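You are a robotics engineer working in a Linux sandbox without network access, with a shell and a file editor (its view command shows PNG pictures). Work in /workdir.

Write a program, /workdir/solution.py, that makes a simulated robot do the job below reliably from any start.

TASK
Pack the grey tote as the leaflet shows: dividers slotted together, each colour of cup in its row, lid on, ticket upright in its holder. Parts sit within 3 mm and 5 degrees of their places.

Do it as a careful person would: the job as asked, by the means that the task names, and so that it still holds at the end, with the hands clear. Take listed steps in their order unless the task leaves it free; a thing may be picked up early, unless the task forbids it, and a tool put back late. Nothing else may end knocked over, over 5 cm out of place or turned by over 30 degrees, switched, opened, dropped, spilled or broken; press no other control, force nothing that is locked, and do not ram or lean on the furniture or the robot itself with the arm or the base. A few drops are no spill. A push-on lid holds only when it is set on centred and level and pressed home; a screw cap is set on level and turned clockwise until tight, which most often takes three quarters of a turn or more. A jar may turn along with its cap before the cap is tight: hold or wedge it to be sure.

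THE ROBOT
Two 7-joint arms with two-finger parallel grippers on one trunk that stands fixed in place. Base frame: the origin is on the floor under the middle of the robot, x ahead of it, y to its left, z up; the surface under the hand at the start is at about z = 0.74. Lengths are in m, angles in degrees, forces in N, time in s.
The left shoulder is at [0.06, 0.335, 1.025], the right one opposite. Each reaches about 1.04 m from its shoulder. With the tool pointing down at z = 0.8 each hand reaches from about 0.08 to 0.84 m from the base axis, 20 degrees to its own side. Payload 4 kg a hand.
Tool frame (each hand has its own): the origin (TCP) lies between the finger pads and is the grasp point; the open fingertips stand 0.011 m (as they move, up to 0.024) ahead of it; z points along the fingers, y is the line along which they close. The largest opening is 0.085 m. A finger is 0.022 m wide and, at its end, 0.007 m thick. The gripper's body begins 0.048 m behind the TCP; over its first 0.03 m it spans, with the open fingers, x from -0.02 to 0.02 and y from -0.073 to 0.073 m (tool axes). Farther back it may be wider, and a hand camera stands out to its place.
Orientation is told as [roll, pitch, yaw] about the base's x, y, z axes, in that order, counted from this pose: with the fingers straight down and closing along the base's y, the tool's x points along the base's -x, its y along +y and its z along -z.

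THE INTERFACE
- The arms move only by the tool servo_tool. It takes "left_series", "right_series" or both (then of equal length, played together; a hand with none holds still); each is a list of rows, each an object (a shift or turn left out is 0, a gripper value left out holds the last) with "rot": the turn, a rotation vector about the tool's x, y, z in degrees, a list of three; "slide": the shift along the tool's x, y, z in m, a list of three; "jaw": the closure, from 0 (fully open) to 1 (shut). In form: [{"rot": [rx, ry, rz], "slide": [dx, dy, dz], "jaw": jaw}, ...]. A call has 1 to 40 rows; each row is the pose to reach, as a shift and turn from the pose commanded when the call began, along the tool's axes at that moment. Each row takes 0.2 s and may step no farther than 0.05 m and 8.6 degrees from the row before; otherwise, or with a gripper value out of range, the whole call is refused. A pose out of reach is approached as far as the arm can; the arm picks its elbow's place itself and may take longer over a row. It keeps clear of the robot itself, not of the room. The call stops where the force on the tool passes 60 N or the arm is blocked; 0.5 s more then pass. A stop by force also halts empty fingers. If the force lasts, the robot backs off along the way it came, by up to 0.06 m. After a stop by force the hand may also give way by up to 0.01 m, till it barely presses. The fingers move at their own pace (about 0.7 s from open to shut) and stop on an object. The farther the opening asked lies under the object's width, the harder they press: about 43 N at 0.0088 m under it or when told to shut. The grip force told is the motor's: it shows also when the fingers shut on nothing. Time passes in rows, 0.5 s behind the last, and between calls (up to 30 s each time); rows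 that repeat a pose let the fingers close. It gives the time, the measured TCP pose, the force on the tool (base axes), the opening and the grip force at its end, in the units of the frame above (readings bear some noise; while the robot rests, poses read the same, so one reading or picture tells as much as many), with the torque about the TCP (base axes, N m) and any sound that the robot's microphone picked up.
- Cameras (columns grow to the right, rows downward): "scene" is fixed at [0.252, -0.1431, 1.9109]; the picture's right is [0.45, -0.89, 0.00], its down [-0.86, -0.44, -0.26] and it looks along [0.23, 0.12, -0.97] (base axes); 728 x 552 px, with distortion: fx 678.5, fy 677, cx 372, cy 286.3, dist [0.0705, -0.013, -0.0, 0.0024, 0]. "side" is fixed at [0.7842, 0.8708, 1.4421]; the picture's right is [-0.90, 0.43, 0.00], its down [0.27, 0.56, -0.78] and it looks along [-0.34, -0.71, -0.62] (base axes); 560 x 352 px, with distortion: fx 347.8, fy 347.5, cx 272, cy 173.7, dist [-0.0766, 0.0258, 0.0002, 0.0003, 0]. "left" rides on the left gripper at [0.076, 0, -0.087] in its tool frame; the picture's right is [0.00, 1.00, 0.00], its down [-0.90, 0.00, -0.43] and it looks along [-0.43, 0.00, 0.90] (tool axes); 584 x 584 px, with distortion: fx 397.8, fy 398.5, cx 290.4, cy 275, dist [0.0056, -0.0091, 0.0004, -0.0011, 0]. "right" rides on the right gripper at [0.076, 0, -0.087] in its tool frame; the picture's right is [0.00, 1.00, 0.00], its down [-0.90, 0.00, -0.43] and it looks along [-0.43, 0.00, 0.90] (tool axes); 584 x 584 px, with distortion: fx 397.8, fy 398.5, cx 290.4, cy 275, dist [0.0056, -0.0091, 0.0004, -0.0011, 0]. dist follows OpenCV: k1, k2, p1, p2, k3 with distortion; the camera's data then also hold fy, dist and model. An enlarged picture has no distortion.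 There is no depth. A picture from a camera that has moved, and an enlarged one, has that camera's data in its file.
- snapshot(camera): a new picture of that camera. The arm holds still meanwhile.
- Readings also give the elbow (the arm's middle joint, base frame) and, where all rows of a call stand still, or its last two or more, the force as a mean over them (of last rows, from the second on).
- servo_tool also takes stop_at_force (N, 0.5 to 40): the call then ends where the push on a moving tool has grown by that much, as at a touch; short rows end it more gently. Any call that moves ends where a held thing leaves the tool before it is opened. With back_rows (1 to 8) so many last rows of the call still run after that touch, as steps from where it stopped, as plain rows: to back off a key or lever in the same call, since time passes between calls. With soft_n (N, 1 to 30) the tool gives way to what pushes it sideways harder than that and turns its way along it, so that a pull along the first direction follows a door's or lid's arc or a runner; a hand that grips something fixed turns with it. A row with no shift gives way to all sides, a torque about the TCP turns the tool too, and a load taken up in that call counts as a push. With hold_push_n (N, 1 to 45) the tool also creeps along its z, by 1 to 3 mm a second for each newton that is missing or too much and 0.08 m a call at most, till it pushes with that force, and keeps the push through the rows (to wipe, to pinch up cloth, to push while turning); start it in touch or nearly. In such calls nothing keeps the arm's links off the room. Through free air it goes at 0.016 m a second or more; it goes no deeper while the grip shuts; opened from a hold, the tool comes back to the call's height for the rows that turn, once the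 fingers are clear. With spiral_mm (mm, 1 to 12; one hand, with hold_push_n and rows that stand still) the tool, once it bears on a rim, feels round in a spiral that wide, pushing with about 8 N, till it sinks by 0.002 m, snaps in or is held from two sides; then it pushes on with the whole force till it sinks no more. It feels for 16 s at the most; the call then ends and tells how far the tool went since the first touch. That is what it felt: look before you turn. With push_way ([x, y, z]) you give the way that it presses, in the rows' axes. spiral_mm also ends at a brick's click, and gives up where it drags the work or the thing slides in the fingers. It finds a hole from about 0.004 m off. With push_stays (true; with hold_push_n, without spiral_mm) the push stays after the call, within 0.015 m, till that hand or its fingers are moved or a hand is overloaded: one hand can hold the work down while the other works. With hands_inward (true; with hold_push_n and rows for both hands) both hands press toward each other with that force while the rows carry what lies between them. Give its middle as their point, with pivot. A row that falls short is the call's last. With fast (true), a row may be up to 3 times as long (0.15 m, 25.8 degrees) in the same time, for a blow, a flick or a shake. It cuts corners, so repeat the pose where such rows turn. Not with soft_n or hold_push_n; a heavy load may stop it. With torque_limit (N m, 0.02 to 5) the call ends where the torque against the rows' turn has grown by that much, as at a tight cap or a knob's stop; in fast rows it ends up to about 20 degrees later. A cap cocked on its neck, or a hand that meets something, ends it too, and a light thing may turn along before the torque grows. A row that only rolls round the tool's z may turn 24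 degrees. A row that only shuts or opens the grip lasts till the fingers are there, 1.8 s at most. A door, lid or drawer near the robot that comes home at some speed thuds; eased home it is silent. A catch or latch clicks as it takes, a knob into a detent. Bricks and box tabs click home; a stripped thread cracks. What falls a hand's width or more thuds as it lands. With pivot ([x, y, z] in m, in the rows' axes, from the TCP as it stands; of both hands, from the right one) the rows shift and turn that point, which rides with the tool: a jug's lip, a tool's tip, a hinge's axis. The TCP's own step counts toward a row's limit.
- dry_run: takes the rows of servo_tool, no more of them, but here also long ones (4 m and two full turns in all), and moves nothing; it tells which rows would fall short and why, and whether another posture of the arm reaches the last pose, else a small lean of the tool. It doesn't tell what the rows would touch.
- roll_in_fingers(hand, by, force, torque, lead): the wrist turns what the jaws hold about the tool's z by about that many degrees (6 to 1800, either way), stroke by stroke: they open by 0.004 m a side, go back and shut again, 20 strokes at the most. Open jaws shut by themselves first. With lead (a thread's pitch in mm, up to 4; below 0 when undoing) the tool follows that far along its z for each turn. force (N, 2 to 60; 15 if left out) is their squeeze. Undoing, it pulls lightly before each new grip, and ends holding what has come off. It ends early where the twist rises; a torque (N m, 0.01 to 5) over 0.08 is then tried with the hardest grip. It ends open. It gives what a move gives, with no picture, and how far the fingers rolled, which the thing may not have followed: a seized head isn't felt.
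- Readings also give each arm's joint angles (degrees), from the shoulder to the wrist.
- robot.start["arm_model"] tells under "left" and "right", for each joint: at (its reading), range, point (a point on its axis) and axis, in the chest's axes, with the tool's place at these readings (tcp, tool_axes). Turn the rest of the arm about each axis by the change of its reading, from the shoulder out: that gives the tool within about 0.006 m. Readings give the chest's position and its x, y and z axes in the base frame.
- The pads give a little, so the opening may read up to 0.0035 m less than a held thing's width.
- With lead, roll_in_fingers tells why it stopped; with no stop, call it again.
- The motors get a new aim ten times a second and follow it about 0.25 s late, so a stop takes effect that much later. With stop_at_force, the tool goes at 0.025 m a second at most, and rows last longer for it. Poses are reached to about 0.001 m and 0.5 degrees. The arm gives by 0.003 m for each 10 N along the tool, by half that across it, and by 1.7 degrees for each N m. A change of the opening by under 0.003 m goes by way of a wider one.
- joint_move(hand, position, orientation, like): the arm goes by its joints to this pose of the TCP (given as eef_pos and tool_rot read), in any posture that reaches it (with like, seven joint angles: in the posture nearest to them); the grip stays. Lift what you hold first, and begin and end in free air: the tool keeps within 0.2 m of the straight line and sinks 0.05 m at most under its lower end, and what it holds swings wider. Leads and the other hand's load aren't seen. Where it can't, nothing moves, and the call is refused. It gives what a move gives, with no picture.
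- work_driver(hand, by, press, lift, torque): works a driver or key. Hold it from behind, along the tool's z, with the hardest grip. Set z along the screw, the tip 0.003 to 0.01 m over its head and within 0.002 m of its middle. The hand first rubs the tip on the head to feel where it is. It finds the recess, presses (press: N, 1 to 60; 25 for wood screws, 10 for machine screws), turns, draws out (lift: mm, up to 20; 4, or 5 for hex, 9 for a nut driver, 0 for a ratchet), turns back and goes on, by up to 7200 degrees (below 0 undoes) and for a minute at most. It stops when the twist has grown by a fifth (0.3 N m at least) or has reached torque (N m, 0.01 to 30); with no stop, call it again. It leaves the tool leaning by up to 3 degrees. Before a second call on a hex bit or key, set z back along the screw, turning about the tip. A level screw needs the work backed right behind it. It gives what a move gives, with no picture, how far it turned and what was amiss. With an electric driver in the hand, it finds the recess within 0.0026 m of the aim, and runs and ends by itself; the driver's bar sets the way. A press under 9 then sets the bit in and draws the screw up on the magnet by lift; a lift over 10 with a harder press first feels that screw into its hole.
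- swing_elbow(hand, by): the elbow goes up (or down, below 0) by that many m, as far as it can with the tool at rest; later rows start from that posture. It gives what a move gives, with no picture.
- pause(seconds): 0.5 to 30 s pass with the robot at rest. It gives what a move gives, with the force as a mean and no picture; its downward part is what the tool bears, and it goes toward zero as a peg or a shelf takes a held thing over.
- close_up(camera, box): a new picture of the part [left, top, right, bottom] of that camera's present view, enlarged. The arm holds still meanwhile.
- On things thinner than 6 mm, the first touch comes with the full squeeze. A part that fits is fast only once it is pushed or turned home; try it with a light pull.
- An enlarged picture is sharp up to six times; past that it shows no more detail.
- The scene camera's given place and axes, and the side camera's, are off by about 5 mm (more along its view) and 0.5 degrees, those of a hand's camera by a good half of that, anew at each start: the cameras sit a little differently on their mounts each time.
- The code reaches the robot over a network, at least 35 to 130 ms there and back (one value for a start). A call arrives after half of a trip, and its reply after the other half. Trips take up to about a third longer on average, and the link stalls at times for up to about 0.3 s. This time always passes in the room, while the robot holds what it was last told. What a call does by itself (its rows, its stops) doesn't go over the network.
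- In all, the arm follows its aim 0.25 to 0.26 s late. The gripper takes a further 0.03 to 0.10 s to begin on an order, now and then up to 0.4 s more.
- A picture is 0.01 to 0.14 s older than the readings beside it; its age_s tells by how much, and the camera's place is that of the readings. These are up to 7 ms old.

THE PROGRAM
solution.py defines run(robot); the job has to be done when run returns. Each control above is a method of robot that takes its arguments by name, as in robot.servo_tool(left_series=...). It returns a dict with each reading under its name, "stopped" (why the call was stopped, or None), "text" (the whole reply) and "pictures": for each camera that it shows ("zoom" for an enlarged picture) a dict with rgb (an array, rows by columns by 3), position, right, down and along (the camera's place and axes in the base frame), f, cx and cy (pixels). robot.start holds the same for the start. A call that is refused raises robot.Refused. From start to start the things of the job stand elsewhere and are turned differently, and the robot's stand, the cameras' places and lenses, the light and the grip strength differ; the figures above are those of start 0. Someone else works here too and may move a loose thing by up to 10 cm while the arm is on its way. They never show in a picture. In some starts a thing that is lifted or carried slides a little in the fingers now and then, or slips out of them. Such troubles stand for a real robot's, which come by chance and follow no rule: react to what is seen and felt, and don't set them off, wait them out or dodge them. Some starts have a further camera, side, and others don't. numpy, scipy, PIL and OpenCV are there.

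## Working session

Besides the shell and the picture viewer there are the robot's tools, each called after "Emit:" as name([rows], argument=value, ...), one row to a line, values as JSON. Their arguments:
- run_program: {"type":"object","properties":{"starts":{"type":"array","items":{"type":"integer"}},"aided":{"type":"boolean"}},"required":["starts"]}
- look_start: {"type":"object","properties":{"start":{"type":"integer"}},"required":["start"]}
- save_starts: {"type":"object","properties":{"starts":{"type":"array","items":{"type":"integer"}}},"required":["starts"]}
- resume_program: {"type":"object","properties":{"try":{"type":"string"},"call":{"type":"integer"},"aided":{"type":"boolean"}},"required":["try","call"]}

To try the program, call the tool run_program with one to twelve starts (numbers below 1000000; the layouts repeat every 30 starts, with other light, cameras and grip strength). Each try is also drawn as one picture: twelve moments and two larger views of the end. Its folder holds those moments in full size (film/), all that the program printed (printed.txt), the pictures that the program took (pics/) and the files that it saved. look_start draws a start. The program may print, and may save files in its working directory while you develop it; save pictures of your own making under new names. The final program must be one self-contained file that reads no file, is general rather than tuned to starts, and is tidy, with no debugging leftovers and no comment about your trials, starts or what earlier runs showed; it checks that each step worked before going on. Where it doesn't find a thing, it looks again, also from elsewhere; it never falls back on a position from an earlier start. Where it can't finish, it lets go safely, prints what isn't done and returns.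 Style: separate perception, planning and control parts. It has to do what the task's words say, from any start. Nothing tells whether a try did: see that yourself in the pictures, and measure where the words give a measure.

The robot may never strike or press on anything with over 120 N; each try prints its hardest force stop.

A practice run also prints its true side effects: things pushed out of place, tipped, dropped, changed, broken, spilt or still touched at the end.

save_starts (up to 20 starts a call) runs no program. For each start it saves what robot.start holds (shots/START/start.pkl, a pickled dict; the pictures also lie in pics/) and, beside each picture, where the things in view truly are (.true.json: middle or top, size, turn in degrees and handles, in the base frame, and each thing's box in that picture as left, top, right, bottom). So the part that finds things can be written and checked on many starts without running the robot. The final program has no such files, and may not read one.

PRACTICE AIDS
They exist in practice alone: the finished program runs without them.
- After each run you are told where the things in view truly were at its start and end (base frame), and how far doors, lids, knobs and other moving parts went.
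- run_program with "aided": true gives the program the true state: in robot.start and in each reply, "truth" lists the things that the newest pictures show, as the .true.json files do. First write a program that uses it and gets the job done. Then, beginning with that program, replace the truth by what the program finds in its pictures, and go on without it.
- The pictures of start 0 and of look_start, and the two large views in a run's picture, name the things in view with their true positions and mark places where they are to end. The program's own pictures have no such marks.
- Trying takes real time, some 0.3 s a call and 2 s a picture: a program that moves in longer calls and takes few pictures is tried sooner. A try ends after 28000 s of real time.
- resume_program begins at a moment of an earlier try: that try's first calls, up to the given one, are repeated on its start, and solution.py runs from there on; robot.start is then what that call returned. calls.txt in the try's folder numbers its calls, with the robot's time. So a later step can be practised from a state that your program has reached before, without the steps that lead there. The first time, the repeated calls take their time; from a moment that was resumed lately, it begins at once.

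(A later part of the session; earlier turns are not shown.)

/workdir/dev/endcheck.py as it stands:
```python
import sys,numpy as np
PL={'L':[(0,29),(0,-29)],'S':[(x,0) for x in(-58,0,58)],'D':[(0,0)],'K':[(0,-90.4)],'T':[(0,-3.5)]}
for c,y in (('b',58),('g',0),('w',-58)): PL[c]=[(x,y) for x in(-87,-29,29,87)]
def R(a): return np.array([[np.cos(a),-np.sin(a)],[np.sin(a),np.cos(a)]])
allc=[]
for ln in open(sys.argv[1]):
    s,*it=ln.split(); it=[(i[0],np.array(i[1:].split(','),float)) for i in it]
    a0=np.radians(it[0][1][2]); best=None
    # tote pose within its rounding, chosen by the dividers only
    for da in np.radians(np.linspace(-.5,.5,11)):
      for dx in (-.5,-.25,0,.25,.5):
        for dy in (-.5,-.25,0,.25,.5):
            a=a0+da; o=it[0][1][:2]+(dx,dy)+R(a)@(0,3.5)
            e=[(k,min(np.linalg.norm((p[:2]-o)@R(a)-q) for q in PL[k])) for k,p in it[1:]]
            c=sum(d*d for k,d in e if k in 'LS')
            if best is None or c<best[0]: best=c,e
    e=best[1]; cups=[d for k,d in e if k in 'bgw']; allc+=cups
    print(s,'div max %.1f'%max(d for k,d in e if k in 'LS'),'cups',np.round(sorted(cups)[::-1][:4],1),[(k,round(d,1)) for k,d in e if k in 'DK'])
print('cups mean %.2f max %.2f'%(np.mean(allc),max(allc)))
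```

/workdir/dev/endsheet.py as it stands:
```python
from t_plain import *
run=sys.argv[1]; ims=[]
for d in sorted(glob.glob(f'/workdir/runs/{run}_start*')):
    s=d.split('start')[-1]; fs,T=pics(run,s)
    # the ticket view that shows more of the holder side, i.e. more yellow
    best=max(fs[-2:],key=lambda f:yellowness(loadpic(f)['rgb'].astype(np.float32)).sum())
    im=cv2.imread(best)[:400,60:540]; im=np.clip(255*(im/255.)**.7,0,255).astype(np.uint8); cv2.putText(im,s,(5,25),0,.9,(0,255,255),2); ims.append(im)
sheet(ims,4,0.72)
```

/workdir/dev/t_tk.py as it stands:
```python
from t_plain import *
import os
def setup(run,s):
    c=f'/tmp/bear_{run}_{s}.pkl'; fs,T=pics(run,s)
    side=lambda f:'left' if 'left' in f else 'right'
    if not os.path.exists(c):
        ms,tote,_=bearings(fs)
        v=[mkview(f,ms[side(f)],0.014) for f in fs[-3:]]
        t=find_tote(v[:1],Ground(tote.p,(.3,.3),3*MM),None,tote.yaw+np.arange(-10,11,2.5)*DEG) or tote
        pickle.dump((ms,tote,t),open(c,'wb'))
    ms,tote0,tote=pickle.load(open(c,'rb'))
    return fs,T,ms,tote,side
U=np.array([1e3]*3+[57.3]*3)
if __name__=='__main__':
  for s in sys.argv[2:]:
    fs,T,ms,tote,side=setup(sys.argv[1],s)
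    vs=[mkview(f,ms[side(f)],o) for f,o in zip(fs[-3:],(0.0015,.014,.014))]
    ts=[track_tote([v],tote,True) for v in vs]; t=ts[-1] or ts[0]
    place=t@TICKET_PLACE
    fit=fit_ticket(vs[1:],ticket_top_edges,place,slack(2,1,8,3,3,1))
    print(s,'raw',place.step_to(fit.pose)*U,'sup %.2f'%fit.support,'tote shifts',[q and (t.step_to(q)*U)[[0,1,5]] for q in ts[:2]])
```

```bash
cd /workdir; wc -l src/*.py; cat src/j_job.py | head -420
```

```text
   242 src/a_head.py
   334 src/b_view.py
   579 src/c_find.py
   653 src/e_plan.py
   233 src/g_control.py
   557 src/j_job.py
  2598 total


# ================================================================== the job

# How far from its place a part may be seen to sit: at first, and when it has been put in anew.
NEAR, NEAR_ENOUGH = 2 * MM, 2.5 * MM
# How far a hand has to stand off a part's middle for its camera to see the part's end.
PEEKS = {"long divider": 0.029}
# How far apart a plate may keep the fingers while the other hand still holds it askew.
ASKEW = 0.014

# ------------------------------------------------------------- looking about


def towards(side, pose, axis):
    """That one of the two directions along an axis of the pose which is nearer to the arm's shoulder."""
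    way = unit(pose.R @ axis * (1, 1, 0))
    return way if way @ (SHOULDERS[side] - pose.p) > 0 else -way


def broadside(pose):
    """The twists at which the pose's x axis lies across the picture."""
    return [pose.yaw + np.pi / 2, pose.yaw - np.pi / 2]


class Scout:
    """Keeps the scene up to date by looking."""

    SWEEP = {"left": ((0.78, 0.4), (0.5, 0.52), (0.45, 0.33), (0.58, 0.1)),
             "right": ((0.5, -0.42), (0.82, -0.44), (0.82, -0.12), (0.5, -0.1))}
    SLANTS = ((-0.1, 0, 0), (-0.3, 0.3, 0), (-0.25, -0.3, 0))

    def __init__(self, mover):
        self.mover, self.scene = mover, mover.scene
        self.sweeps, self.leads = itertools.count(), []

    def sweep(self):
        """Pictures of the whole table, each time from somewhat elsewhere."""
        slant, views = self.SLANTS[next(self.sweeps) % len(self.SLANTS)], []
        for side, spots in self.SWEEP.items():
            arm = self.mover.arm(side)
            views += [self.mover.look_at(arm, (*spot, TABLE), 0.48, slant, opening=0.085) for spot in spots]
        return views

    def orbit(self, side):
        """Pictures of the tote from all round, with the hand turned all ways."""
        arm, tote = self.mover.arm(side), self.scene.tote
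        ahead, aside = heading(tote.p - SHOULDERS[side]), tote.R[:, 1]
        return [self.mover.look_at(arm, tote(Z * TOTE[2]), distance, aside * slant, [ahead + roll * DEG])
                for roll, distance, slant in ((270, 0.26, 0), (225, 0.33, 0.6), (180, 0.24, 0), (180, 0.42, 0),
                                              (135, 0.33, -0.6), (90, 0.26, 0))]

    def get_bearings(self):
        """Finds the tote, learns from it how the cameras sit, and then finds the parts."""
        scene, views = self.scene, self.sweep()
        lid = find_lid(views)
        scene.tote, scene.loose = find_tote(views, Ground(cell=3 * MM), lid), [lid] if lid else []
        scene.leaflet = scene.leaflet or find_leaflet([view.without(*scene.large_things()) for view in views])
        if scene.tote is None or scene.leaflet is None:
            raise Setback("the tote or the leaflet is not in sight")
        close = self.orbit("right") + self.orbit("left")
        mounts = [arm.mount for arm in self.mover.arms.values()]
        fit = fit_edges(views + close, tote_edges, scene.tote, slack(6, 6, 0.3, 0.05, 0.05, 2), 16, mounts)
        for mount in mounts:
            mount.known = fit.good()
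            mount.error = mount.error if mount.known else Pose()
        if not fit.good():
            raise Setback("the pictures of the tote disagree")
        scene.tote = Pose.flat(*fit.pose.p[:2], TABLE, fit.pose.yaw)
        self.find_holder(views + close)
        self.take_stock(views)

    def find_holder(self, views):
        """Turns the tote's frame so that the ticket holder is on its -y wall."""
        turns = [self.scene.tote, self.scene.tote @ HALF_TURN]
        if not any((holder_darkness(views, tote) or 1) < 0.65 for tote in turns):
            for tote in turns:
                side = "left" if tote.R[1, 1] < 0 else "right"
                views.append(self.mover.look_at(self.mover.arm(side), tote(TICKET_PLACE.p), 0.25, -0.5 * tote.R[:, 1]))
        self.scene.tote = min(turns, key=lambda tote: holder_darkness(views, tote) or 0.85)

    def take_stock(self, views):
        """Lists anew the parts that are not packed yet; plates are easily overlooked, so the known ones are kept."""
        scene, ground = self.scene, Ground()
        scene.loose = [part for part in scene.loose if part.kind in PLATES] + list(filter(None, [find_lid(views)]))
        for plate in filter(None, find_standing_dividers(views, ground) + [find_standing_ticket(views, ground)]):
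            known = [part for part in scene.loose + scene.packed if part.kind == plate.kind]
            if len(known) < COUNTS[plate.kind] and not scene.within_tote(plate) \
                    and not any(coincide(plate, other) for other in known):
                scene.add(plate)
                scene.pegs += map(plate.pose, PEGS[plate.kind])
                self.leads.append(plate.pose)
        cups = find_cups(views, ground, scene.large_things())
        scene.loose += [cup for cup in cups if not scene.within_tote(cup)]
        scene.border = min([scene.border] + [cup.middle[1] - 0.02 for cup in cups])
        scene.cloth = find_cloth(views)
        things = [part.middle[None] for part in scene.loose if part.upright] + [scene.leaflet(LEAFLET_WEDGE[:2])]
        scene.flats = find_flats(views, np.concatenate(things + [scene.tote(corners(*block(TOTE)))]))

    def look_again(self):
        views = self.sweep()
        self.follow_tote(self.mover.arm("right"), views[-1])
        self.take_stock(views)

    def views_across(self, spot, yaw):
        """Views of a spot from above and from either side of this heading."""
        arm, pose = self.mover.arm("left" if spot[1] > 0 else "right"), Pose.flat(*spot, yaw)
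        views = [self.mover.look_at(arm, spot, 0.3, towards(arm.side, pose, Y) * slant, broadside(pose))
                 for slant in (0, 0.55, -0.45)]
        return [view.without(*self.scene.screens()) for view in views]

    def seek_plate(self, kind):
        """Looks closely for a fallen plate, where plates were lost and in the tote; tells whether it found one."""
        scene, searched = self.scene, []
        others = [part for part in scene.loose + scene.packed if part.kind in DIVIDERS]
        known = [part.solids[0] for part in others] + [scene.tote(wall[wall[:, 2] > 0]) for wall in TOTE_WALLS]
        known.append(scene.leaflet(LEAFLET_WEDGE))
        for lead in self.leads[:3] + [scene.tote] + self.leads[3:]:
            spot = np.append(lead.p[:2], TABLE + 0.02)
            if len(searched) < 5 and all(norm(spot - old) > 0.06 for old in searched):
                searched.append(spot)
                plate = find_stray_plate(self.views_across(spot, lead.yaw), kind, spot, others, known)
                if plate:
                    scene.add(plate)
                    return True
        return False

    def search(self, part, origin=None):
        """Looks for a part that is not at its pose; it may have been lost on its way from the origin."""
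        if part.kind in PLATES:
            way = np.linspace(part.middle, part.middle if origin is None else origin, 3)
            self.leads = [Pose.flat(*spot, part.pose.yaw) for spot in way] + self.leads
        if part.kind not in PLATES or not self.seek_plate(part.kind):
            self.look_again()

    def parts(self, name):
        """The loose parts of this name; looks for them if none is known, and measures stray ones anew."""
        if not self.scene.parts(name):
            self.look_again()
        if not self.scene.parts(name) and not (name in PLATES and self.seek_plate(name)):
            raise Setback(f"no {name} is in sight")
        for plate in [part for part in self.scene.parts(name) if part.stray]:
            self.measure(plate, self.views_across(plate.middle, plate.pose.yaw))
        return self.scene.parts(name)

    def follow_tote(self, arm, view):
        """Measures the tote in this view, or else from higher up; tells whether the view sufficed."""
        scene = self.scene
        tote = track_tote([view], scene.tote, scene.covered)
        if tote is not None:
            scene.move_tote(tote)
            return True
        self.look_at_tote(arm)
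        return False

    def look_at_tote(self, arm, distance=0.36, twists=None):
        scene = self.scene
        views = [self.mover.look_at(arm, scene.tote(Z * TOTE[2]), distance, twists=twists)]
        ground = Ground(scene.tote.p, (0.3, 0.3), 3 * MM)
        found = find_tote(views, ground, None, scene.tote.yaw + np.arange(-45, 46, 2.5) * DEG)
        tote = found and track_tote(views, found, scene.covered)
        if tote is None:
            raise Setback("the tote is not in sight")
        scene.move_tote(tote)

    def close_views(self, arm, part):
        """Views from which a loose part can be measured well."""
        if part.kind == "cup":
            return [] if part.upright else [self.mover.look_at(arm, part.middle, 0.22)]
        across = towards(arm.side, part.pose, Y)
        slants = {"ticket": (0.5, -0.4), "lid": (0.5, -0.1)}.get(part.kind, (0,))
        return [self.mover.look_at(arm, part.middle, 0.22 if part.kind == "ticket" else 0.3, across * slant,
                                   broadside(part.pose)) for slant in slants]

    def measure(self, part, views):
        """Updates the part's pose from close views; gives the shift from its old pose."""
        pose = remeasure(part, views)
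        if pose is None:
            if not part.place:
                self.scene.remove(part)
                self.search(part)
            raise Setback(f"the {part.name} is no longer where it was")
        shift, part.pose = pose @ part.pose.inverse(), pose
        return shift

    def inspect(self, part):
        """Measures a packed part against the tote; forgets it if it is not in its place."""
        arm = self.mover.arm_at(self.scene.tote.p)
        if part.kind in DIVIDERS:
            slant = 0.9 * towards(arm.side, part.pose, Y)
            views = [self.mover.look_at(arm, part.middle, 0.3, slant, broadside(part.pose))]
        elif part.kind != "cup":
            views = self.close_views(arm, part)
        elif norm((arm.tool.p - part.middle)[:2]) < 0.015:
            views = [arm.look()]
        else:
            views = [self.mover.look_at(arm, part.middle, 0.22)]
        if part.kind != "lid":
            self.follow_tote(arm, views[-1])
        goal = self.scene.tote @ part.place
        pose = find_packed(part, views, goal) or find_packed(part, self.views_across(part.middle, goal.yaw)[1:], goal)
        if pose is None:
            self.scene.remove(part)
            self.search(part)
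            raise Setback(f"the {part.name} is not in its place")
        if part.kind == "lid" and pose.p[2] - TABLE - LID_PLACE.p[2] < NEAR:
            self.scene.move_tote(Pose.flat(*pose.p[:2], TABLE, pose.yaw))
        part.pose = pose

    def survey_cups(self):
        """Measures all packed cups from high over the tote; gives those that it cannot make out."""
        scene, arm = self.scene, self.mover.arm_at(self.scene.tote.p)
        views = [self.mover.look_at(arm, scene.tote((x, 0, TOTE[2])), 0.27, twists=broadside(scene.tote))
                 for x in (-0.04, 0.04)]
        self.follow_tote(arm, views[-1])
        scene.move_tote(track_tote(views, scene.tote, False) or scene.tote)
        unseen = []
        for cup in [part for part in scene.packed if part.kind == "cup"]:
            pose = find_packed(cup, views, scene.tote @ cup.place)
            cup.pose = pose or cup.pose
            unseen += [] if pose else [cup]
        return unseen


# ------------------------------------------------------------------- packing


class Packer:
    """Does the job's steps; each one checks its own outcome."""

    def __init__(self, robot):
        self.scene = Scene()
        self.mover = Mover(robot, self.scene)
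        self.scout = Scout(self.mover)
        self.errand, self.bound_for, self.failed = None, None, []

    def steps(self):
        yield "the first look round", self.begin
        yield "bringing the tote within reach", self.draw_tote_near
        for kind, place in DIVIDER_PLACES:
            yield f"a {kind}", functools.partial(self.pack, kind, place, self.slot_divider)
        for colour, place in CUP_PLACES:
            yield f"a {colour} cup", functools.partial(self.pack, f"{colour} cup", place, self.stand_cup)
        yield "the check of the cups", self.check_cups
        yield "the lid", functools.partial(self.pack, "lid", LID_PLACE, self.put_lid_on)
        yield "the ticket", functools.partial(self.pack, "ticket", TICKET_PLACE, self.slide_ticket_in)

    def begin(self):
        for arm in self.mover.arms.values():
            self.mover.park(arm)
            arm.raise_elbow()
        self.scout.get_bearings()

    def draw_tote_near(self):
        """Slides the empty tote a little by one of its walls, if a place in it is hard to reach."""
        haul = None if self.failed else plan_haul(self.scene)
        if haul:
            self.errand, arm = haul, self.mover.arm(haul.side)
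            self.scout.look_at_tote(arm)
            self.mover.hover(arm, self.scene.tote @ haul.grip.tool, haul.grip.free)
            self.grasp(arm, haul.grip, self.scene.tote, 0.02, "tote")
            arm.feel(arm.aim.shifted(haul.put.p - haul.taken.p), 15)
            self.free(arm)
            self.scout.look_at_tote(arm)

    def pack(self, name, place, put_in):
        """Sees to it that a part of this name sits in this place; one that sits badly is put in anew."""
        for within in (NEAR, NEAR, NEAR_ENOUGH):
            if self.sits(place, within):
                return
            self.fill(name, place, put_in)
        if not self.sits(place, NEAR_ENOUGH):
            raise Setback(f"the {name} does not come to sit in its place")

    def fill(self, name, place, put_in):
        transfer = self.choose(name, place)
        arm = self.take(transfer, place)
        if transfer.put is None:
            arm, transfer = self.hand_over(arm, place)
        put_in(arm, transfer.put)
        self.release(arm, place)

    def sits(self, place, within):
        part = self.scene.occupant(place)
        if part is None:
            return False
        self.scout.inspect(part)
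        if part.kind in DIVIDERS and not self.scene.seated(part, within):
            self.tamp(part)
            self.scout.inspect(part)
        return self.scene.seated(part, within)

    def check_cups(self):
        unseen = self.scout.survey_cups()
        for colour, place in CUP_PLACES:
            cup = self.scene.occupant(place)
            if cup is None or cup in unseen or not self.scene.seated(cup, NEAR_ENOUGH):
                self.pack(f"{colour} cup", place, self.stand_cup)

    def choose(self, name, place):
        """Plans the transfer to a place, with put in the tote's frame; first shifts a part that is hard to get at."""
        for _ in range(5):
            scene, occupant = self.scene, self.scene.occupant(place)
            parts = [occupant] if occupant else self.scout.parts(name)
            kind, goal = parts[0].kind, scene.tote @ place
            transfer = plan_fetch(scene, parts, stances(kind, goal), self.failed)
            if transfer and transfer.grip in RAKES:
                self.rake(transfer)
            elif transfer:
                return replace(transfer, put=transfer.put and scene.tote.inverse() @ transfer.put)
            elif transfer := kind == "cup" and plan_staging(scene, parts, goal, self.failed):
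                self.set_down(self.take(transfer), transfer.put)
            else:
                break
        self.scout.look_again()
        raise Setback(f"no arm can bring a {name} to its place")

    # ---- taking and leaving

    def take(self, transfer, place=None):
        """Measures a part from close by, grips it and lifts it clear; a stray one has just been measured."""
        self.errand, self.bound_for = transfer, place
        arm, part, grip = self.mover.arm(transfer.side), transfer.part, transfer.grip
        if part.stray:
            self.mover.hover(arm, transfer.taken @ grip.tool, grip.free)
        else:
            views = self.scout.close_views(arm, part)
            if views:
                transfer.taken = self.scout.measure(part, views) @ transfer.taken
            self.mover.hover(arm, transfer.taken @ grip.tool, grip.free, PEEKS.get(part.kind, 0))
            transfer.taken = self.scout.measure(part, views + [arm.look()]) @ transfer.taken
        up = transfer.taken.R[:, 2] if part.stray else Z
        lowest = ((transfer.taken @ grip.tool)(bulk(grip.free)) @ up).min()
        self.grasp(arm, grip, transfer.taken, (np.concatenate(part.solids) @ up).max() + 6 * MM - lowest, part.name, up)
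        self.scene.remove(part)
        arm.load = transfer.load
        self.mover.lift(arm)
        arm.check_hold()
        return arm

    def grasp(self, arm, grip, pose, clearance, name, up=Z):
        """Comes down on the thing at this pose and shuts the fingers on it; for a scoop they feel for the floor."""
        goal = pose @ grip.tool
        if arm.lower(goal, clearance, 6, up) > (8 * MM if grip.scoops else 3 * MM):
            raise Setback(f"the fingers met something on their way to the {name}")
        if grip.scoops:
            arm.feel(goal.shifted(-up * 6 * MM), 3, 2 * MM)
        else:
            arm.settle(goal)
        arm.grip = grip
        arm.set_fingers(grip.hold)
        if not arm.holds():
            raise Setback(f"the fingers missed the {name}")

    def rake(self, transfer):
        """Drags a stray plate along under the shut fingertips, and finds it again."""
        self.failed.append(transfer)
        arm, plate = self.mover.arm(transfer.side), transfer.part
        goal, shift = transfer.taken @ transfer.grip.tool, transfer.put.p - transfer.taken.p
        self.mover.hover(arm, goal, 0.0)
        arm.lower(goal.shifted(-Z * 8 * MM), 0.03, 3)
        arm.rub(np.linspace(0.1 * shift, shift, 10), 4)
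        self.mover.lift(arm)
        self.scene.remove(plate)
        self.scout.search(replace(plate, pose=plate.pose.shifted(shift)))

    def hand_over(self, giver, place):
        """Passes a plate to the other arm; gives that arm and its transfer to the place."""
        scene, load = self.scene, giver.load
        plan = plan_handover(scene.terrain(), giver.side, load, giver.opening, stances(load.kind, scene.tote @ place))
        if plan is None:
            raise Setback(f"the {load.name} cannot be handed over")
        offer, transfer = plan
        self.mover.travel(giver, [offer])
        giver.check_hold()
        seen = giver.tool @ load.pose
        if giver.grip.scoops:
            seen = held_plate(giver.look(), load.kind, seen)
        taker, grip = self.mover.arms[transfer.side], transfer.grip
        stance = seen @ (offer @ load.pose).inverse() @ transfer.taken
        self.mover.travel(taker, [stance @ grip.tool @ Pose(-Z * 0.08)], WIDE)
        try:
            self.grasp(taker, replace(grip, reads=(grip.reads[0], ASKEW)), stance, 0.035, load.name, stance.R[:, 2])
        except Setback:
            self.step_back(taker, WIDE)
            raise
        taker.load, giver.load = replace(load, pose=grip.tool.inverse()), None
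        self.errand = replace(transfer, part=replace(load, place=place), taken=transfer.put)
        self.step_back(giver, giver.grip.free)
        taker.grip = grip
        taker.set_fingers(grip.hold)
        if taker.wound:
            taker.unwind()
        taker.check_hold()
        return taker, replace(transfer, put=scene.tote.inverse() @ transfer.put)

    def step_back(self, arm, opening):
        """Opens a hand that is close to the other one and takes it away."""
        arm.grip = None
        arm.set_fingers(opening)
        arm.move(arm.aim @ Pose(-Z * 0.1), stride=0.012)
        self.mover.park(arm)

    def release(self, arm, place=None):
        """Lets go of the load and lifts the hand."""
        load, arm.load, self.errand = arm.load, None, None
        self.scene.add(replace(load, pose=arm.tool @ load.pose, place=place, stray=load.stray and not place))
        self.free(arm)

    def free(self, arm):
        grip, arm.grip = arm.grip, None
        if grip is not None:
            arm.set_fingers(grip.free)
        self.mover.lift(arm)

    def set_down(self, arm, pose, place=None):
        """Leaves the load at this pose; a plate has to find the gap between its pegs."""
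        goal = (pose @ arm.grip.tool).shifted(-Z * 1.5 * MM)
        self.mover.hover(arm, goal)
        arm.check_hold()
```

```bash
cd /workdir; cat > dev/truth044.txt <<'E'
372 T581,202,1 L581,235 L581,177 S581,205 S523,205 S639,206 w610,147 w496,147 w669,149 g552,205 g669,207 g494,205 g611,206 b609,265 b552,264 b494,262
373 T708,-11,-72 L739,-1 L684,-19 S711,-11 S693,45 S730,-65 w666,-56 w685,-113 w629,53 w646,1 g738,-92 g721,-36 g683,73 b758,37 b776,-18 b739,92
374 T663,-60,-71 L694,-50 L639,-68 S666,-59 S647,-4 S685,-114 w602,-50 w618,-104 w584,4 w639,-160 g657,-32 g693,-141 g638,24 g676,-86 b713,-13 b731,-68
375 T538,-20,94 L506,-22 L563,-18 S534,-20 S539,-78 S530,37 w594,-45 w598,-103 w591,11 w586,71 g540,-108 g530,66 g533,8 g536,-49 b478,-53 b475,4
376 T558,97,-152 L573,68 L546,119 S559,94 S611,120 S508,67 w609,186 w557,158 w506,132 w455,104 g533,80 g482,53 g638,134 g585,106 b509,2 b664,83
377 T573,56,62 L545,71 L596,44 S571,57 S542,7 S598,109 w662,107 w581,-47 w607,4 w635,55 g611,134 g556,33 g583,82 g529,-19 b532,111 b505,59
378 T613,36,82 L581,40 L639,32 S610,37 S618,93 S602,-21 w655,-57 w681,116 w671,58 w663,0 g613,65 g605,8 g599,-50 g623,123 b540,-42 b548,17
379 T657,99,-91 L689,99 L631,100 S660,100 S659,42 w605,189 w602,129 w599,72 w600,13 g659,70 g658,13 g661,188 g661,128 b717,11 b720,185 b719,69
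380 T533,58,171 L528,26 L537,83 S533,55 S590,46 S475,64 w456,126 w629,98 w514,117 w571,107 g620,40 g561,50 b495,1 b610,-17 b551,-8 D533,55
381 T544,-9,-134 L567,-32 L526,9 S546,-12 S587,29 S506,-53 w444,-33 w525,51 w485,8 w566,92 g485,-75 g527,-33 g609,52 g567,9 b607,-30 b649,9
382 T572,30,-113 L602,17 L548,40 S575,28 S598,82 S553,-25 w489,-29 w533,77 w555,130 w511,24 g542,-51 g609,109 g587,55 g564,1 b641,34 b617,-20
383 T608,136,-2 L607,110 L608,168 S608,140 S550,141 S666,138 w696,79 w636,79 g579,141 g521,142 g695,137 g637,139 b638,197 b522,199 b697,195 b581,199
E
python3 dev/endcheck.py dev/truth044.txt; cd dev; python3 endsheet.py 044; python3 t_tk.py 044 372 373 374 375 376 377 378 379 380 381 382 383 | cut -c1-60
```

```text
372 div max 0.6 cups [1.5 1.3 1.3 1.1] []
373 div max 0.9 cups [2.3 2.2 1.7 1.5] []
374 div max 0.6 cups [3.1 1.6 1.2 0.8] []
375 div max 0.6 cups [2.3 2.2 1.5 1.1] []
376 div max 0.5 cups [1.5 1.4 1.1 1. ] []
377 div max 0.9 cups [1.7 1.3 1.2 1.1] []
378 div max 0.8 cups [2.2 1.5 1.2 1.1] []
379 div max 0.6 cups [2.6 2.3 1.6 1.6] []
380 div max 0.5 cups [1.9 1.7 1.5 1.1] [('D', np.float64(0.4))]
381 div max 0.7 cups [2.2 2.1 1.4 1.3] []
382 div max 0.6 cups [1.8 1.3 1.1 1. ] []
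383 div max 0.8 cups [2.7 1.9 1.  0.9] []
cups mean 1.06 max 3.13
372 raw [ 0.8  -0.09  0.46 -0.11 -0.08  0.24] sup 0.95 tote 
373 raw [ 1.13 -0.28 -0.28  0.35 -0.13 -0.43] sup 0.96 tote 
374 raw [-0.09  0.15 -0.01 -0.11 -0.37  0.05] sup 0.93 tote 
375 raw [ 0.36 -0.09 -0.25  1.65  0.02  0.  ] sup 0.88 tote 
376 raw [ 0.25  0.04  0.02 -0.41 -0.22  0.32] sup 0.96 tote 
377 raw [-0.18 -0.14 -0.25  0.43  0.27  0.14] sup 0.93 tote 
378 raw [ 0.38  0.04  0.21  0.09  0.11 -0.05] sup 0.87 tote 
379 raw [ 0.12 -0.08 -0.73  0.17  0.08  0.03] sup 0.96 tote 
380 raw [-0.96  0.15 -1.19  0.64  0.02 -0.01] sup 0.79 tote 
381 raw [ 0.28 -0.04  0.07 -0.28  0.13  0.01] sup 0.95 tote 
382 raw [ 1.06 -0.   -0.46  0.85 -0.1   0.02] sup 0.90 tote 
383 raw [-0.23 -0.03 -0.59  1.14 -0.26 -0.28] sup 0.86 tote 
```

View /workdir/v/a.png

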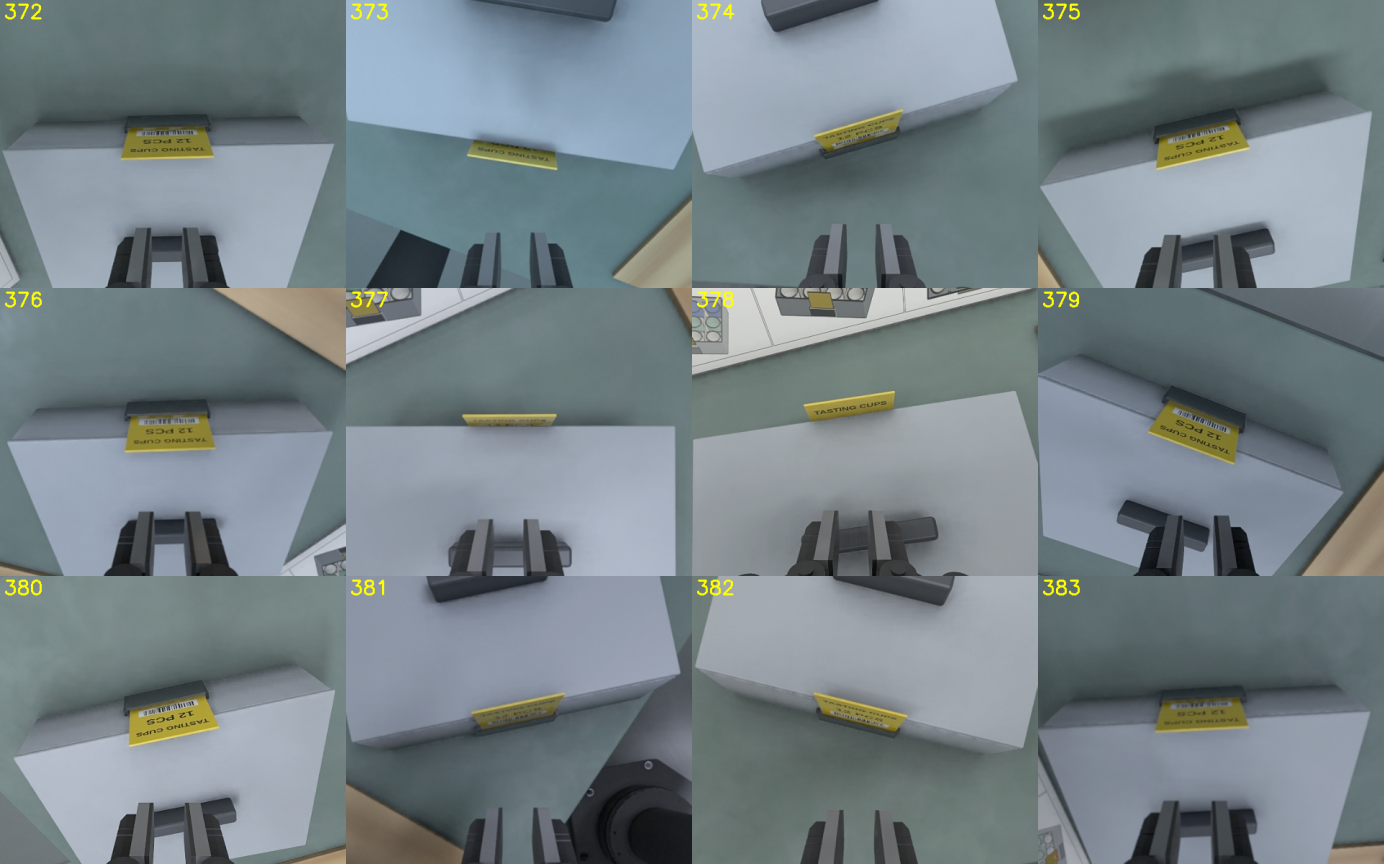

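View /workdir/runs/044_start383/film.png

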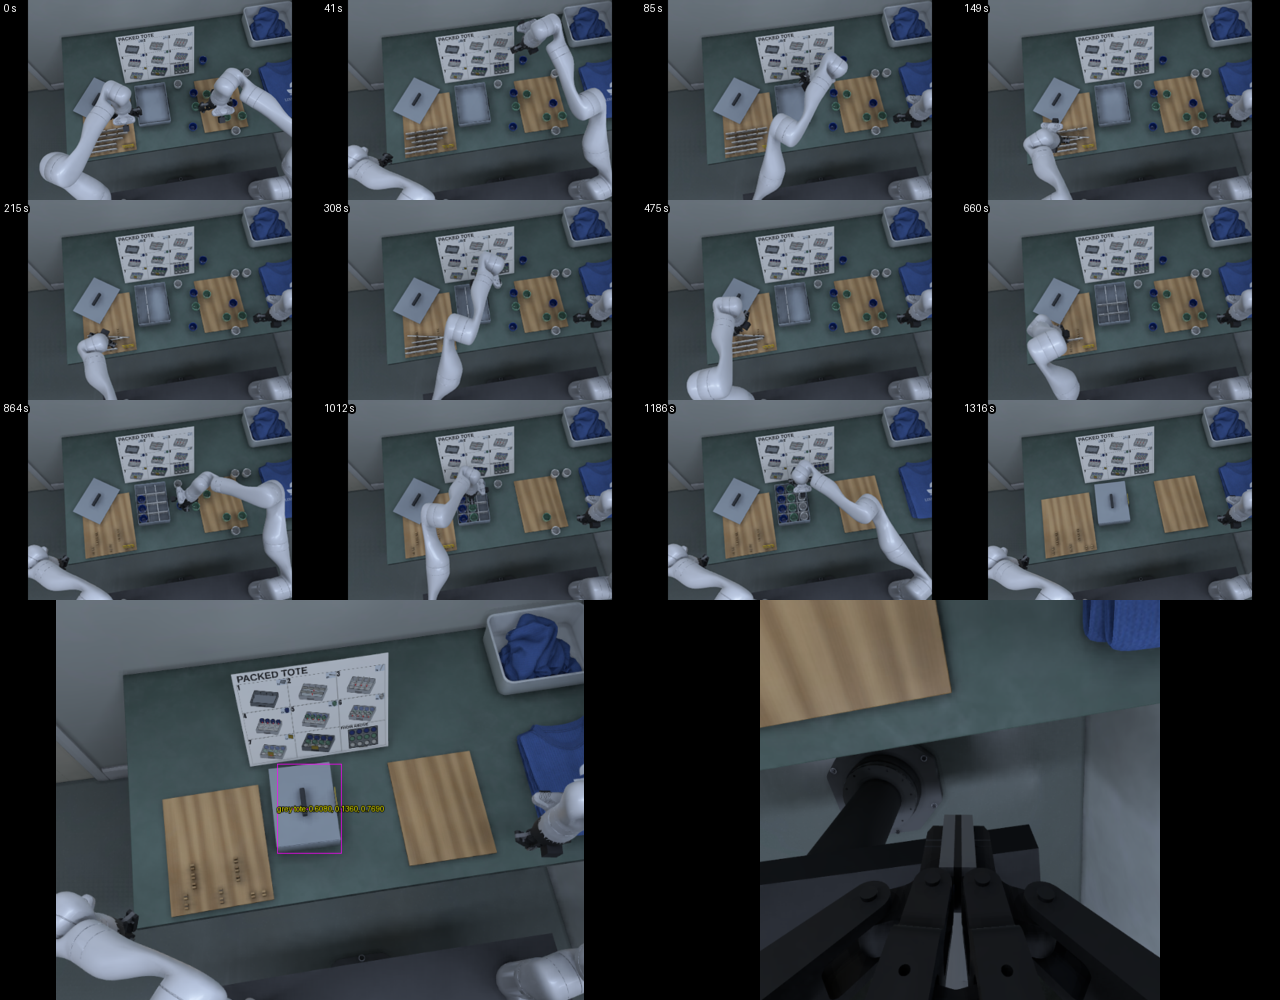

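```bash
cd /workdir; sed -n 420,560p src/j_job.py; cat src/*.py | cmp - solution.py && echo same; grep -nE "open\(|imwrite|pickle|np\.save|truth|sleep|print\(|^import|^from|start [0-9]|trial|debug|TODO" solution.py
```

```text
        arm.check_hold()
        caught = arm.lower(goal, 0.028, 10 if arm.load.kind in DIVIDERS else 4) > 9 * MM
        if caught and arm.load.kind in PLATES and not arm.thread(goal, [pose.R[:, 1]], 4, 9 * MM):
            arm.load.stray = True
        self.release(arm, place)

    def bring(self, arm, put):
        """Brings the load over its place in the tote, which is measured from there; gives the last view."""
        for _ in range(3):
            self.mover.hover(arm, self.scene.tote @ put @ arm.grip.tool, peek=PEEKS.get(arm.load.kind, 0))
            arm.check_hold()
            view = arm.look()
            if self.scout.follow_tote(arm, view.without(arm.tool(arm.load.solids[0]))):
                return view
        raise Setback("the tote does not stay in place")

    # ---- putting each kind of part in

    def slot_divider(self, arm, put):
        """A divider that catches by one end soon turns in the fingers, so it feels its way in lightly."""
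        self.bring(arm, put)
        tote = self.scene.tote
        goal = (tote @ put @ arm.grip.tool).shifted(-Z * 2 * MM)
        arm.move(goal.shifted(Z * (TOTE[2] + 2 * MM)), stride=0.012)
        if not arm.thread(goal, (tote.R[:, 1], tote.R[:, 0]), 3, 22 * MM, 0.032, 2.5):
            raise Setback(f"the {arm.load.name} does not go in")
        arm.press(15)

    def tamp(self, divider):
        """Presses a divider home with the shut fingertips."""
        transfer = plan_transfer(self.scene, [divider], TAMPERS, stances(divider.kind, divider.pose), ())
        if transfer:
            arm, home = self.mover.arm(transfer.side), self.scene.tote @ divider.place
            goal = Pose.flat(*home.p, transfer.taken.yaw) @ transfer.grip.tool
            self.mover.hover(arm, goal, 0.0)
            arm.lower(goal.shifted(-Z * 2 * MM), 0.035, 8)
            arm.press(20, 12)
            self.mover.lift(arm)

    def stand_cup(self, arm, put):
        view = self.bring(arm, put)
        expected = arm.tool @ arm.load.pose
        seen = held_cup(view, expected)
        foot = arm.tool.R.T @ (seen(Z * 0.01) - expected(Z * 0.01))
        goal = (self.scene.tote @ put @ arm.grip.tool @ Pose(-foot)).shifted(Z * MM)
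        if arm.lower(goal, TOTE[2] + 3 * MM, 4) > 8 * MM:
            raise Setback(f"the {arm.load.name} does not go in")
        arm.settle(Pose((*goal.p[:2], arm.tool.p[2]), goal.R))

    def put_lid_on(self, arm, put):
        """The lid blinds its hand's camera; if it has been on before, the other hand looks for the tote."""
        if self.errand.part.place:
            self.scout.look_at_tote(self.mover.arm(opposite(arm.side)))
            self.mover.arm(arm.side)
        goal = self.scene.tote @ put @ arm.grip.tool
        self.mover.hover(arm, goal)
        arm.check_hold()
        arm.lower(goal.shifted(-Z * 3 * MM), 0.02, 15)
        arm.press(25)

    def slide_ticket_in(self, arm, put):
        """Takes the ticket down past the lid's edge at a distance, and then along the tote's wall."""
        self.scout.look_at_tote(arm, 0.3, [lean_and_twist(arm.side, self.scene.tote @ put @ arm.grip.tool)[1]])
        tote, upright = self.scene.tote, Pose.flat(*put.p, put.yaw)
        goal = (tote @ upright @ arm.grip.tool).shifted(tote.R @ (0, -0.4 * MM, -MM))
        beside = goal.shifted(tote.R @ (0, -3 * MM, TOTE[2] - 6 * MM - put.p[2]))
        self.mover.hover(arm, beside)
        arm.check_hold()
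        if arm.lower(beside, 0.026, 3.5) > 5 * MM or not arm.thread(goal, [tote.R[:, 0]], 5, 18 * MM, 0.025):
            raise Setback("the ticket does not go in")
        arm.feel(tote @ put @ arm.grip.tool, 4, 3 * MM)

    # ---- after a setback

    def regroup(self, trouble):
        """Empties the hands: what they still hold goes back to where it came from, or else straight down."""
        errand, self.errand = self.errand, None
        if errand and not isinstance(trouble, Lost):
            self.failed.append(errand)
        for arm, way_out in itertools.product(self.mover.arms.values(), (self.take_back, self.put_down)):
            try:
                if arm.may_hold() and not isinstance(trouble, Lost):
                    way_out(arm, errand)
                if arm.load:
                    self.write_off(arm, errand)
                self.free(arm)
            except TROUBLES as more:
                print(f"while recovering: {more}")
                trouble = more

    def take_back(self, arm, errand):
        """The load may hang askew by now, so it is lifted higher than usual."""
        self.mover.lift(self.mover.arm(arm.side), spare=0.04)
        self.set_down(arm, errand.taken, errand.part.place)

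    @staticmethod
    def put_down(arm, _):
        with contextlib.suppress(Setback):
            arm.feel(Pose((*arm.tool.p[:2], TABLE), arm.tool.R), 3)

    def write_off(self, arm, errand):
        """Notes where a lost part has most likely come down, or looks for it."""
        lost, arm.load, place = replace(arm.load, pose=arm.tool @ arm.load.pose), None, self.bound_for
        self.free(arm)
        if place and norm((lost.pose.p - self.scene.tote(place.p))[:2]) < 0.02:
            self.scene.add(replace(lost, pose=self.scene.tote @ place, place=place, stray=False))
        elif lost.kind not in PLATES and norm((lost.pose.p - errand.taken.p)[:2]) < 0.03:
            self.scene.add(errand.part)
        else:
            self.scout.search(lost, errand.taken.p)

    def attempt(self, name, step):
        """Tries a step until it works or has failed too often; tells whether it worked."""
        self.errand, self.failed = None, []
        for _ in range(8):
            try:
                step()
                return True
            except TROUBLES as trouble:
                print(f"{name}: {trouble}")
                self.regroup(trouble)
        return False

    def withdraw(self):
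        for arm in self.mover.arms.values():
            try:
                self.mover.park(arm)
            except TROUBLES as trouble:
                print(f"parking: {trouble}")


def run(robot):
    packer = Packer(robot)
    steps = list(packer.steps())
    while steps and packer.attempt(*steps[0]):
        steps.pop(0)
    packer.withdraw()
    print("Not done: " + ", ".join(name for name, _ in steps) if steps else "The tote is packed.")
same
8:import contextlib
9:import copy
10:import functools
11:import itertools
12:from dataclasses import dataclass, field, replace
14:import cv2
15:import numpy as np
16:from scipy import fft
17:from scipy.spatial import KDTree
18:from scipy.spatial.transform import Rotation
2548:                print(f"while recovering: {more}")
2580:                print(f"{name}: {trouble}")
2589:                print(f"parking: {trouble}")
2598:    print("Not done: " + ", ".join(name for name, _ in steps) if steps else "The tote is packed.")
```

```bash
cd /workdir; ls dev | tr '\n' ' '; cat dev/t_plain.py; grep -n "def find_packed" -A32 src/c_find.py; grep -n "def track_tote" -A22 src/c_find.py; grep -n "def seated" -A16 src/e_plan.py; ls runs/044_start374/pics | tail -30
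```

```text
L.sh base.py baseq.py build.sh cal0.py cal0L.npy cal1.py calx.py ctx.sh desc.py divbias.py drift.py ed.py endcheck.py endsheet.py ev.sh lint.py m1.py m2.py meas.py mkresume.py mkscenes.py mont.py note.md resid.py resid2.py scenes solution_034.py sum.sh t.py t_201.py t_203.py t_226.py t_231.py t_316.py t_317.py t_329.py t_acc.py t_cal.py t_cast.py t_cast2.py t_end.py t_ev.py t_ev2.py t_fetch.py t_flats.py t_free.py t_ghost.py t_ghost2.py t_ho.py t_lean.py t_lid.py t_plain.py t_rim.py t_rim2.py t_rim3.py t_scoop.py t_seek.py t_stage.py t_stage2.py t_stage3.py t_stage4.py t_stage5.py t_stray.py t_stray2.py t_ticket.py t_ticket2.py t_ticket3.py t_ticket4.py t_tk.py truth034.txt truth038.txt truth039.txt truth042.txt truth043.txt truth044.txt util.py x_catch.py x_collect.py x_debug.py x_drops.py x_ends.py x_first.py x_lean.py x_probe.py x_reach.py x_resume.py x_slips.py """re-measure packed cups over time in a plain run's pictures"""
from t import *
def pics(run,s):
    d=f'/workdir/runs/{run}_start{s}'
    fs=[f for f in sorted(glob.glob(d+'/pics/*.png'),key=lambda f:int(os.path.basename(f).split('_')[0])) if '/000_' not in f]
    T=[float(l.split()[1]) for l in open(d+'/calls.txt') if 'snapshot' in l]
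    return fs,T
def bearings(fs):
    ms={'left':Mount(),'right':Mount()}
    side=lambda f:'left' if 'left' in f else 'right'
    vs=[mkview(f,ms[side(f)]) for f in fs[:20]]
    lid=find_lid(vs[:8]); tote=find_tote(vs[:8],Ground(cell=3*MM),lid)
    fit=fit_edges(vs,tote_edges,tote,slack(6,6,.3,.05,.05,2),16,list(ms.values()))
    for m in ms.values(): m.known=True
    tote=Pose.flat(*fit.pose.p[:2],TABLE,fit.pose.yaw)
    tote=min([tote,tote@HALF_TURN],key=lambda t:holder_darkness(vs,t) or .85)
    return ms,tote,side
if __name__=='__main__':
  run=sys.argv[1]
  for s in sys.argv[2:]:
    fs,T=pics(run,s); ms,tote,side=bearings(fs); rows=[]
    for k,f in enumerate(fs[20:],20):
        v=mkview(f,ms[side(f)],0.0)
        if norm((v.camera.p-tote.p)[:2])>.25: continue
        fit=fit_edges([v],tote_edges,tote,slack(1.5,1.5,.7,.2,.2,.7),9)
        if not fit.good(.6,15): continue
        tote=Pose.flat(*fit.pose.p[:2],TABLE,fit.pose.yaw)
        for i,(c,pl) in enumerate(CUP_PLACES):
            g=tote@pl
            if v.shows(v.project(g(circle(.023,.046,16)))).mean()<.7: continue
            p=find_packed(Part('cup',g,c),[v],g)
            if p: rows.append((i,k,T[k],*(g.local(p.p)[:2]/MM),fit.shown,v.camera.p[2]))
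    np.save(f'/tmp/cups_{run}_{s}.npy',np.array(rows))
549:def find_packed(part, views, place):
550-    """The pose of a part that should be at this place in the tote; None if it is not there."""
551-    if part.kind == "cup":
552-        colour, pose, score = standing_cup(views, place.p, 0.006, place.p[2:])
553-        return Pose(pose.p, place.R) if colour == part.colour and score > 0.45 else None
554-    if part.kind in DIVIDERS:
555-        model, rises = MODELS[part.kind], Z * np.arange(-2, 30, 0.5)[:, None] * MM
556-        scores = scan(views, model, place, rises) - rises[:, 2]
557-        fit = fit_edges(views, model, place.shifted(rises[scores.argmax()]), slack(0.3, 0.2, 3, 0.1, 2, 0.1), 5)
558-    elif part.kind == "lid":
559-        fit = fit_edges(views, lid_edges, place, slack(3, 3, 4, 3, 3, 3), 10)
560-    else:
561-        fit = fit_ticket(views, ticket_top_edges, place, slack(2, 1, 8, 3, 3, 1))
562-    # Heights are seen only roughly, but what is much lower than its place stands beside it.
563-    rise = place.local(fit.pose.p)[2]
564-    if not fit.good(0.35 if part.kind == "ticket" else 0.45) or rise < -6 * MM:
565-        return None
566-    return fit.pose.shifted(-Z * min(rise, 1.5 * MM if part.kind == "ticket" else 0))
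567-
568-
569-def held_cup(view, expected):
570-    """The pose of a cup that hangs on the fingers, as far as it can be made out."""
571-    fit = fit_edges([view], cup_edges, expected, slack(2, 1, 3, 1.5, 1.5, 0.01), 12)
572-    return fit.pose if fit.good(0.3) else expected
573-
574-
575-def held_plate(view, kind, expected):
576-    """The pose of a plate that is held across its breadth, as far as it can be made out."""
577-    spread = slack(0.5, 3, 5, 3, 0.3, 4) if kind == "ticket" else slack(5, 3, 0.5, 4, 0.3, 3)
578-    fit = fit_edges([view], plate_edges(kind), expected, spread, 12)
579-    return fit.pose if fit.good(0.4, 20) else expected
542:def track_tote(views, tote, covered):
543-    """The tote's pose if it stands about where it stood, else None; covered tells that its lid is on."""
544-    model, frame = (lid_edges, LID_PLACE) if covered else (open_tote_edges, Pose())
545-    fit = fit_edges(views, model, tote @ frame, slack(1.5, 1.5, 0.7, 0.2, 0.2, 0.7), 9)
546-    return Pose.flat(*fit.pose.p[:2], TABLE, fit.pose.yaw) if fit.good(0.55, 12) else None
547-
548-
549-def find_packed(part, views, place):
550-    """The pose of a part that should be at this place in the tote; None if it is not there."""
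551-    if part.kind == "cup":
552-        colour, pose, score = standing_cup(views, place.p, 0.006, place.p[2:])
553-        return Pose(pose.p, place.R) if colour == part.colour and score > 0.45 else None
554-    if part.kind in DIVIDERS:
555-        model, rises = MODELS[part.kind], Z * np.arange(-2, 30, 0.5)[:, None] * MM
556-        scores = scan(views, model, place, rises) - rises[:, 2]
557-        fit = fit_edges(views, model, place.shifted(rises[scores.argmax()]), slack(0.3, 0.2, 3, 0.1, 2, 0.1), 5)
558-    elif part.kind == "lid":
559-        fit = fit_edges(views, lid_edges, place, slack(3, 3, 4, 3, 3, 3), 10)
560-    else:
561-        fit = fit_ticket(views, ticket_top_edges, place, slack(2, 1, 8, 3, 3, 1))
562-    # Heights are seen only roughly, but what is much lower than its place stands beside it.
563-    rise = place.local(fit.pose.p)[2]
564-    if not fit.good(0.35 if part.kind == "ticket" else 0.45) or rise < -6 * MM:
247:    def seated(self, part, within):
248-        """Whether a packed part's middle lies within this distance of its place, and it stands straight."""
249-        meant = replace(part, pose=self.tote @ part.place)
250-        return norm(part.middle - meant.middle) < within and norm(meant.pose.step_to(part.pose)[3:]) < 3.5 * DEG
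251-
252-    def move_tote(self, pose):
253-        for part in self.packed:
254-            part.pose = pose @ self.tote.inverse() @ part.pose
255-        self.tote = pose
256-
257-    def terrain(self, without=None):
258-        parts = [part for part in self.loose + self.packed if part is not without]
259-        solids = self.pegs + [points for part in parts for points in part.relief]
260-        if self.tote is not None:
261-            solids += [self.tote(points) for points in TOTE_WALLS + [corners(HOLDER_LOW, HOLDER_HIGH)]]
262-        if self.leaflet is None:
263-            solids.append(corners((0.7, -0.5, TABLE), (1.2, 0.5, TABLE + LEAFLET[2])))
542_right.json
542_right.png
547_right.json
547_right.png
551_right.json
551_right.png
553_right.json
553_right.png
556_left.json
556_left.png
558_left.json
558_left.png
562_left.json
562_left.png
588_left.json
588_left.png
591_left.json
591_left.png
597_right.json
597_right.png
600_right.json
600_right.png
602_right.json
602_right.png
613_right.json
613_right.png
625_right.json
625_right.png
627_right.json
627_right.png
```

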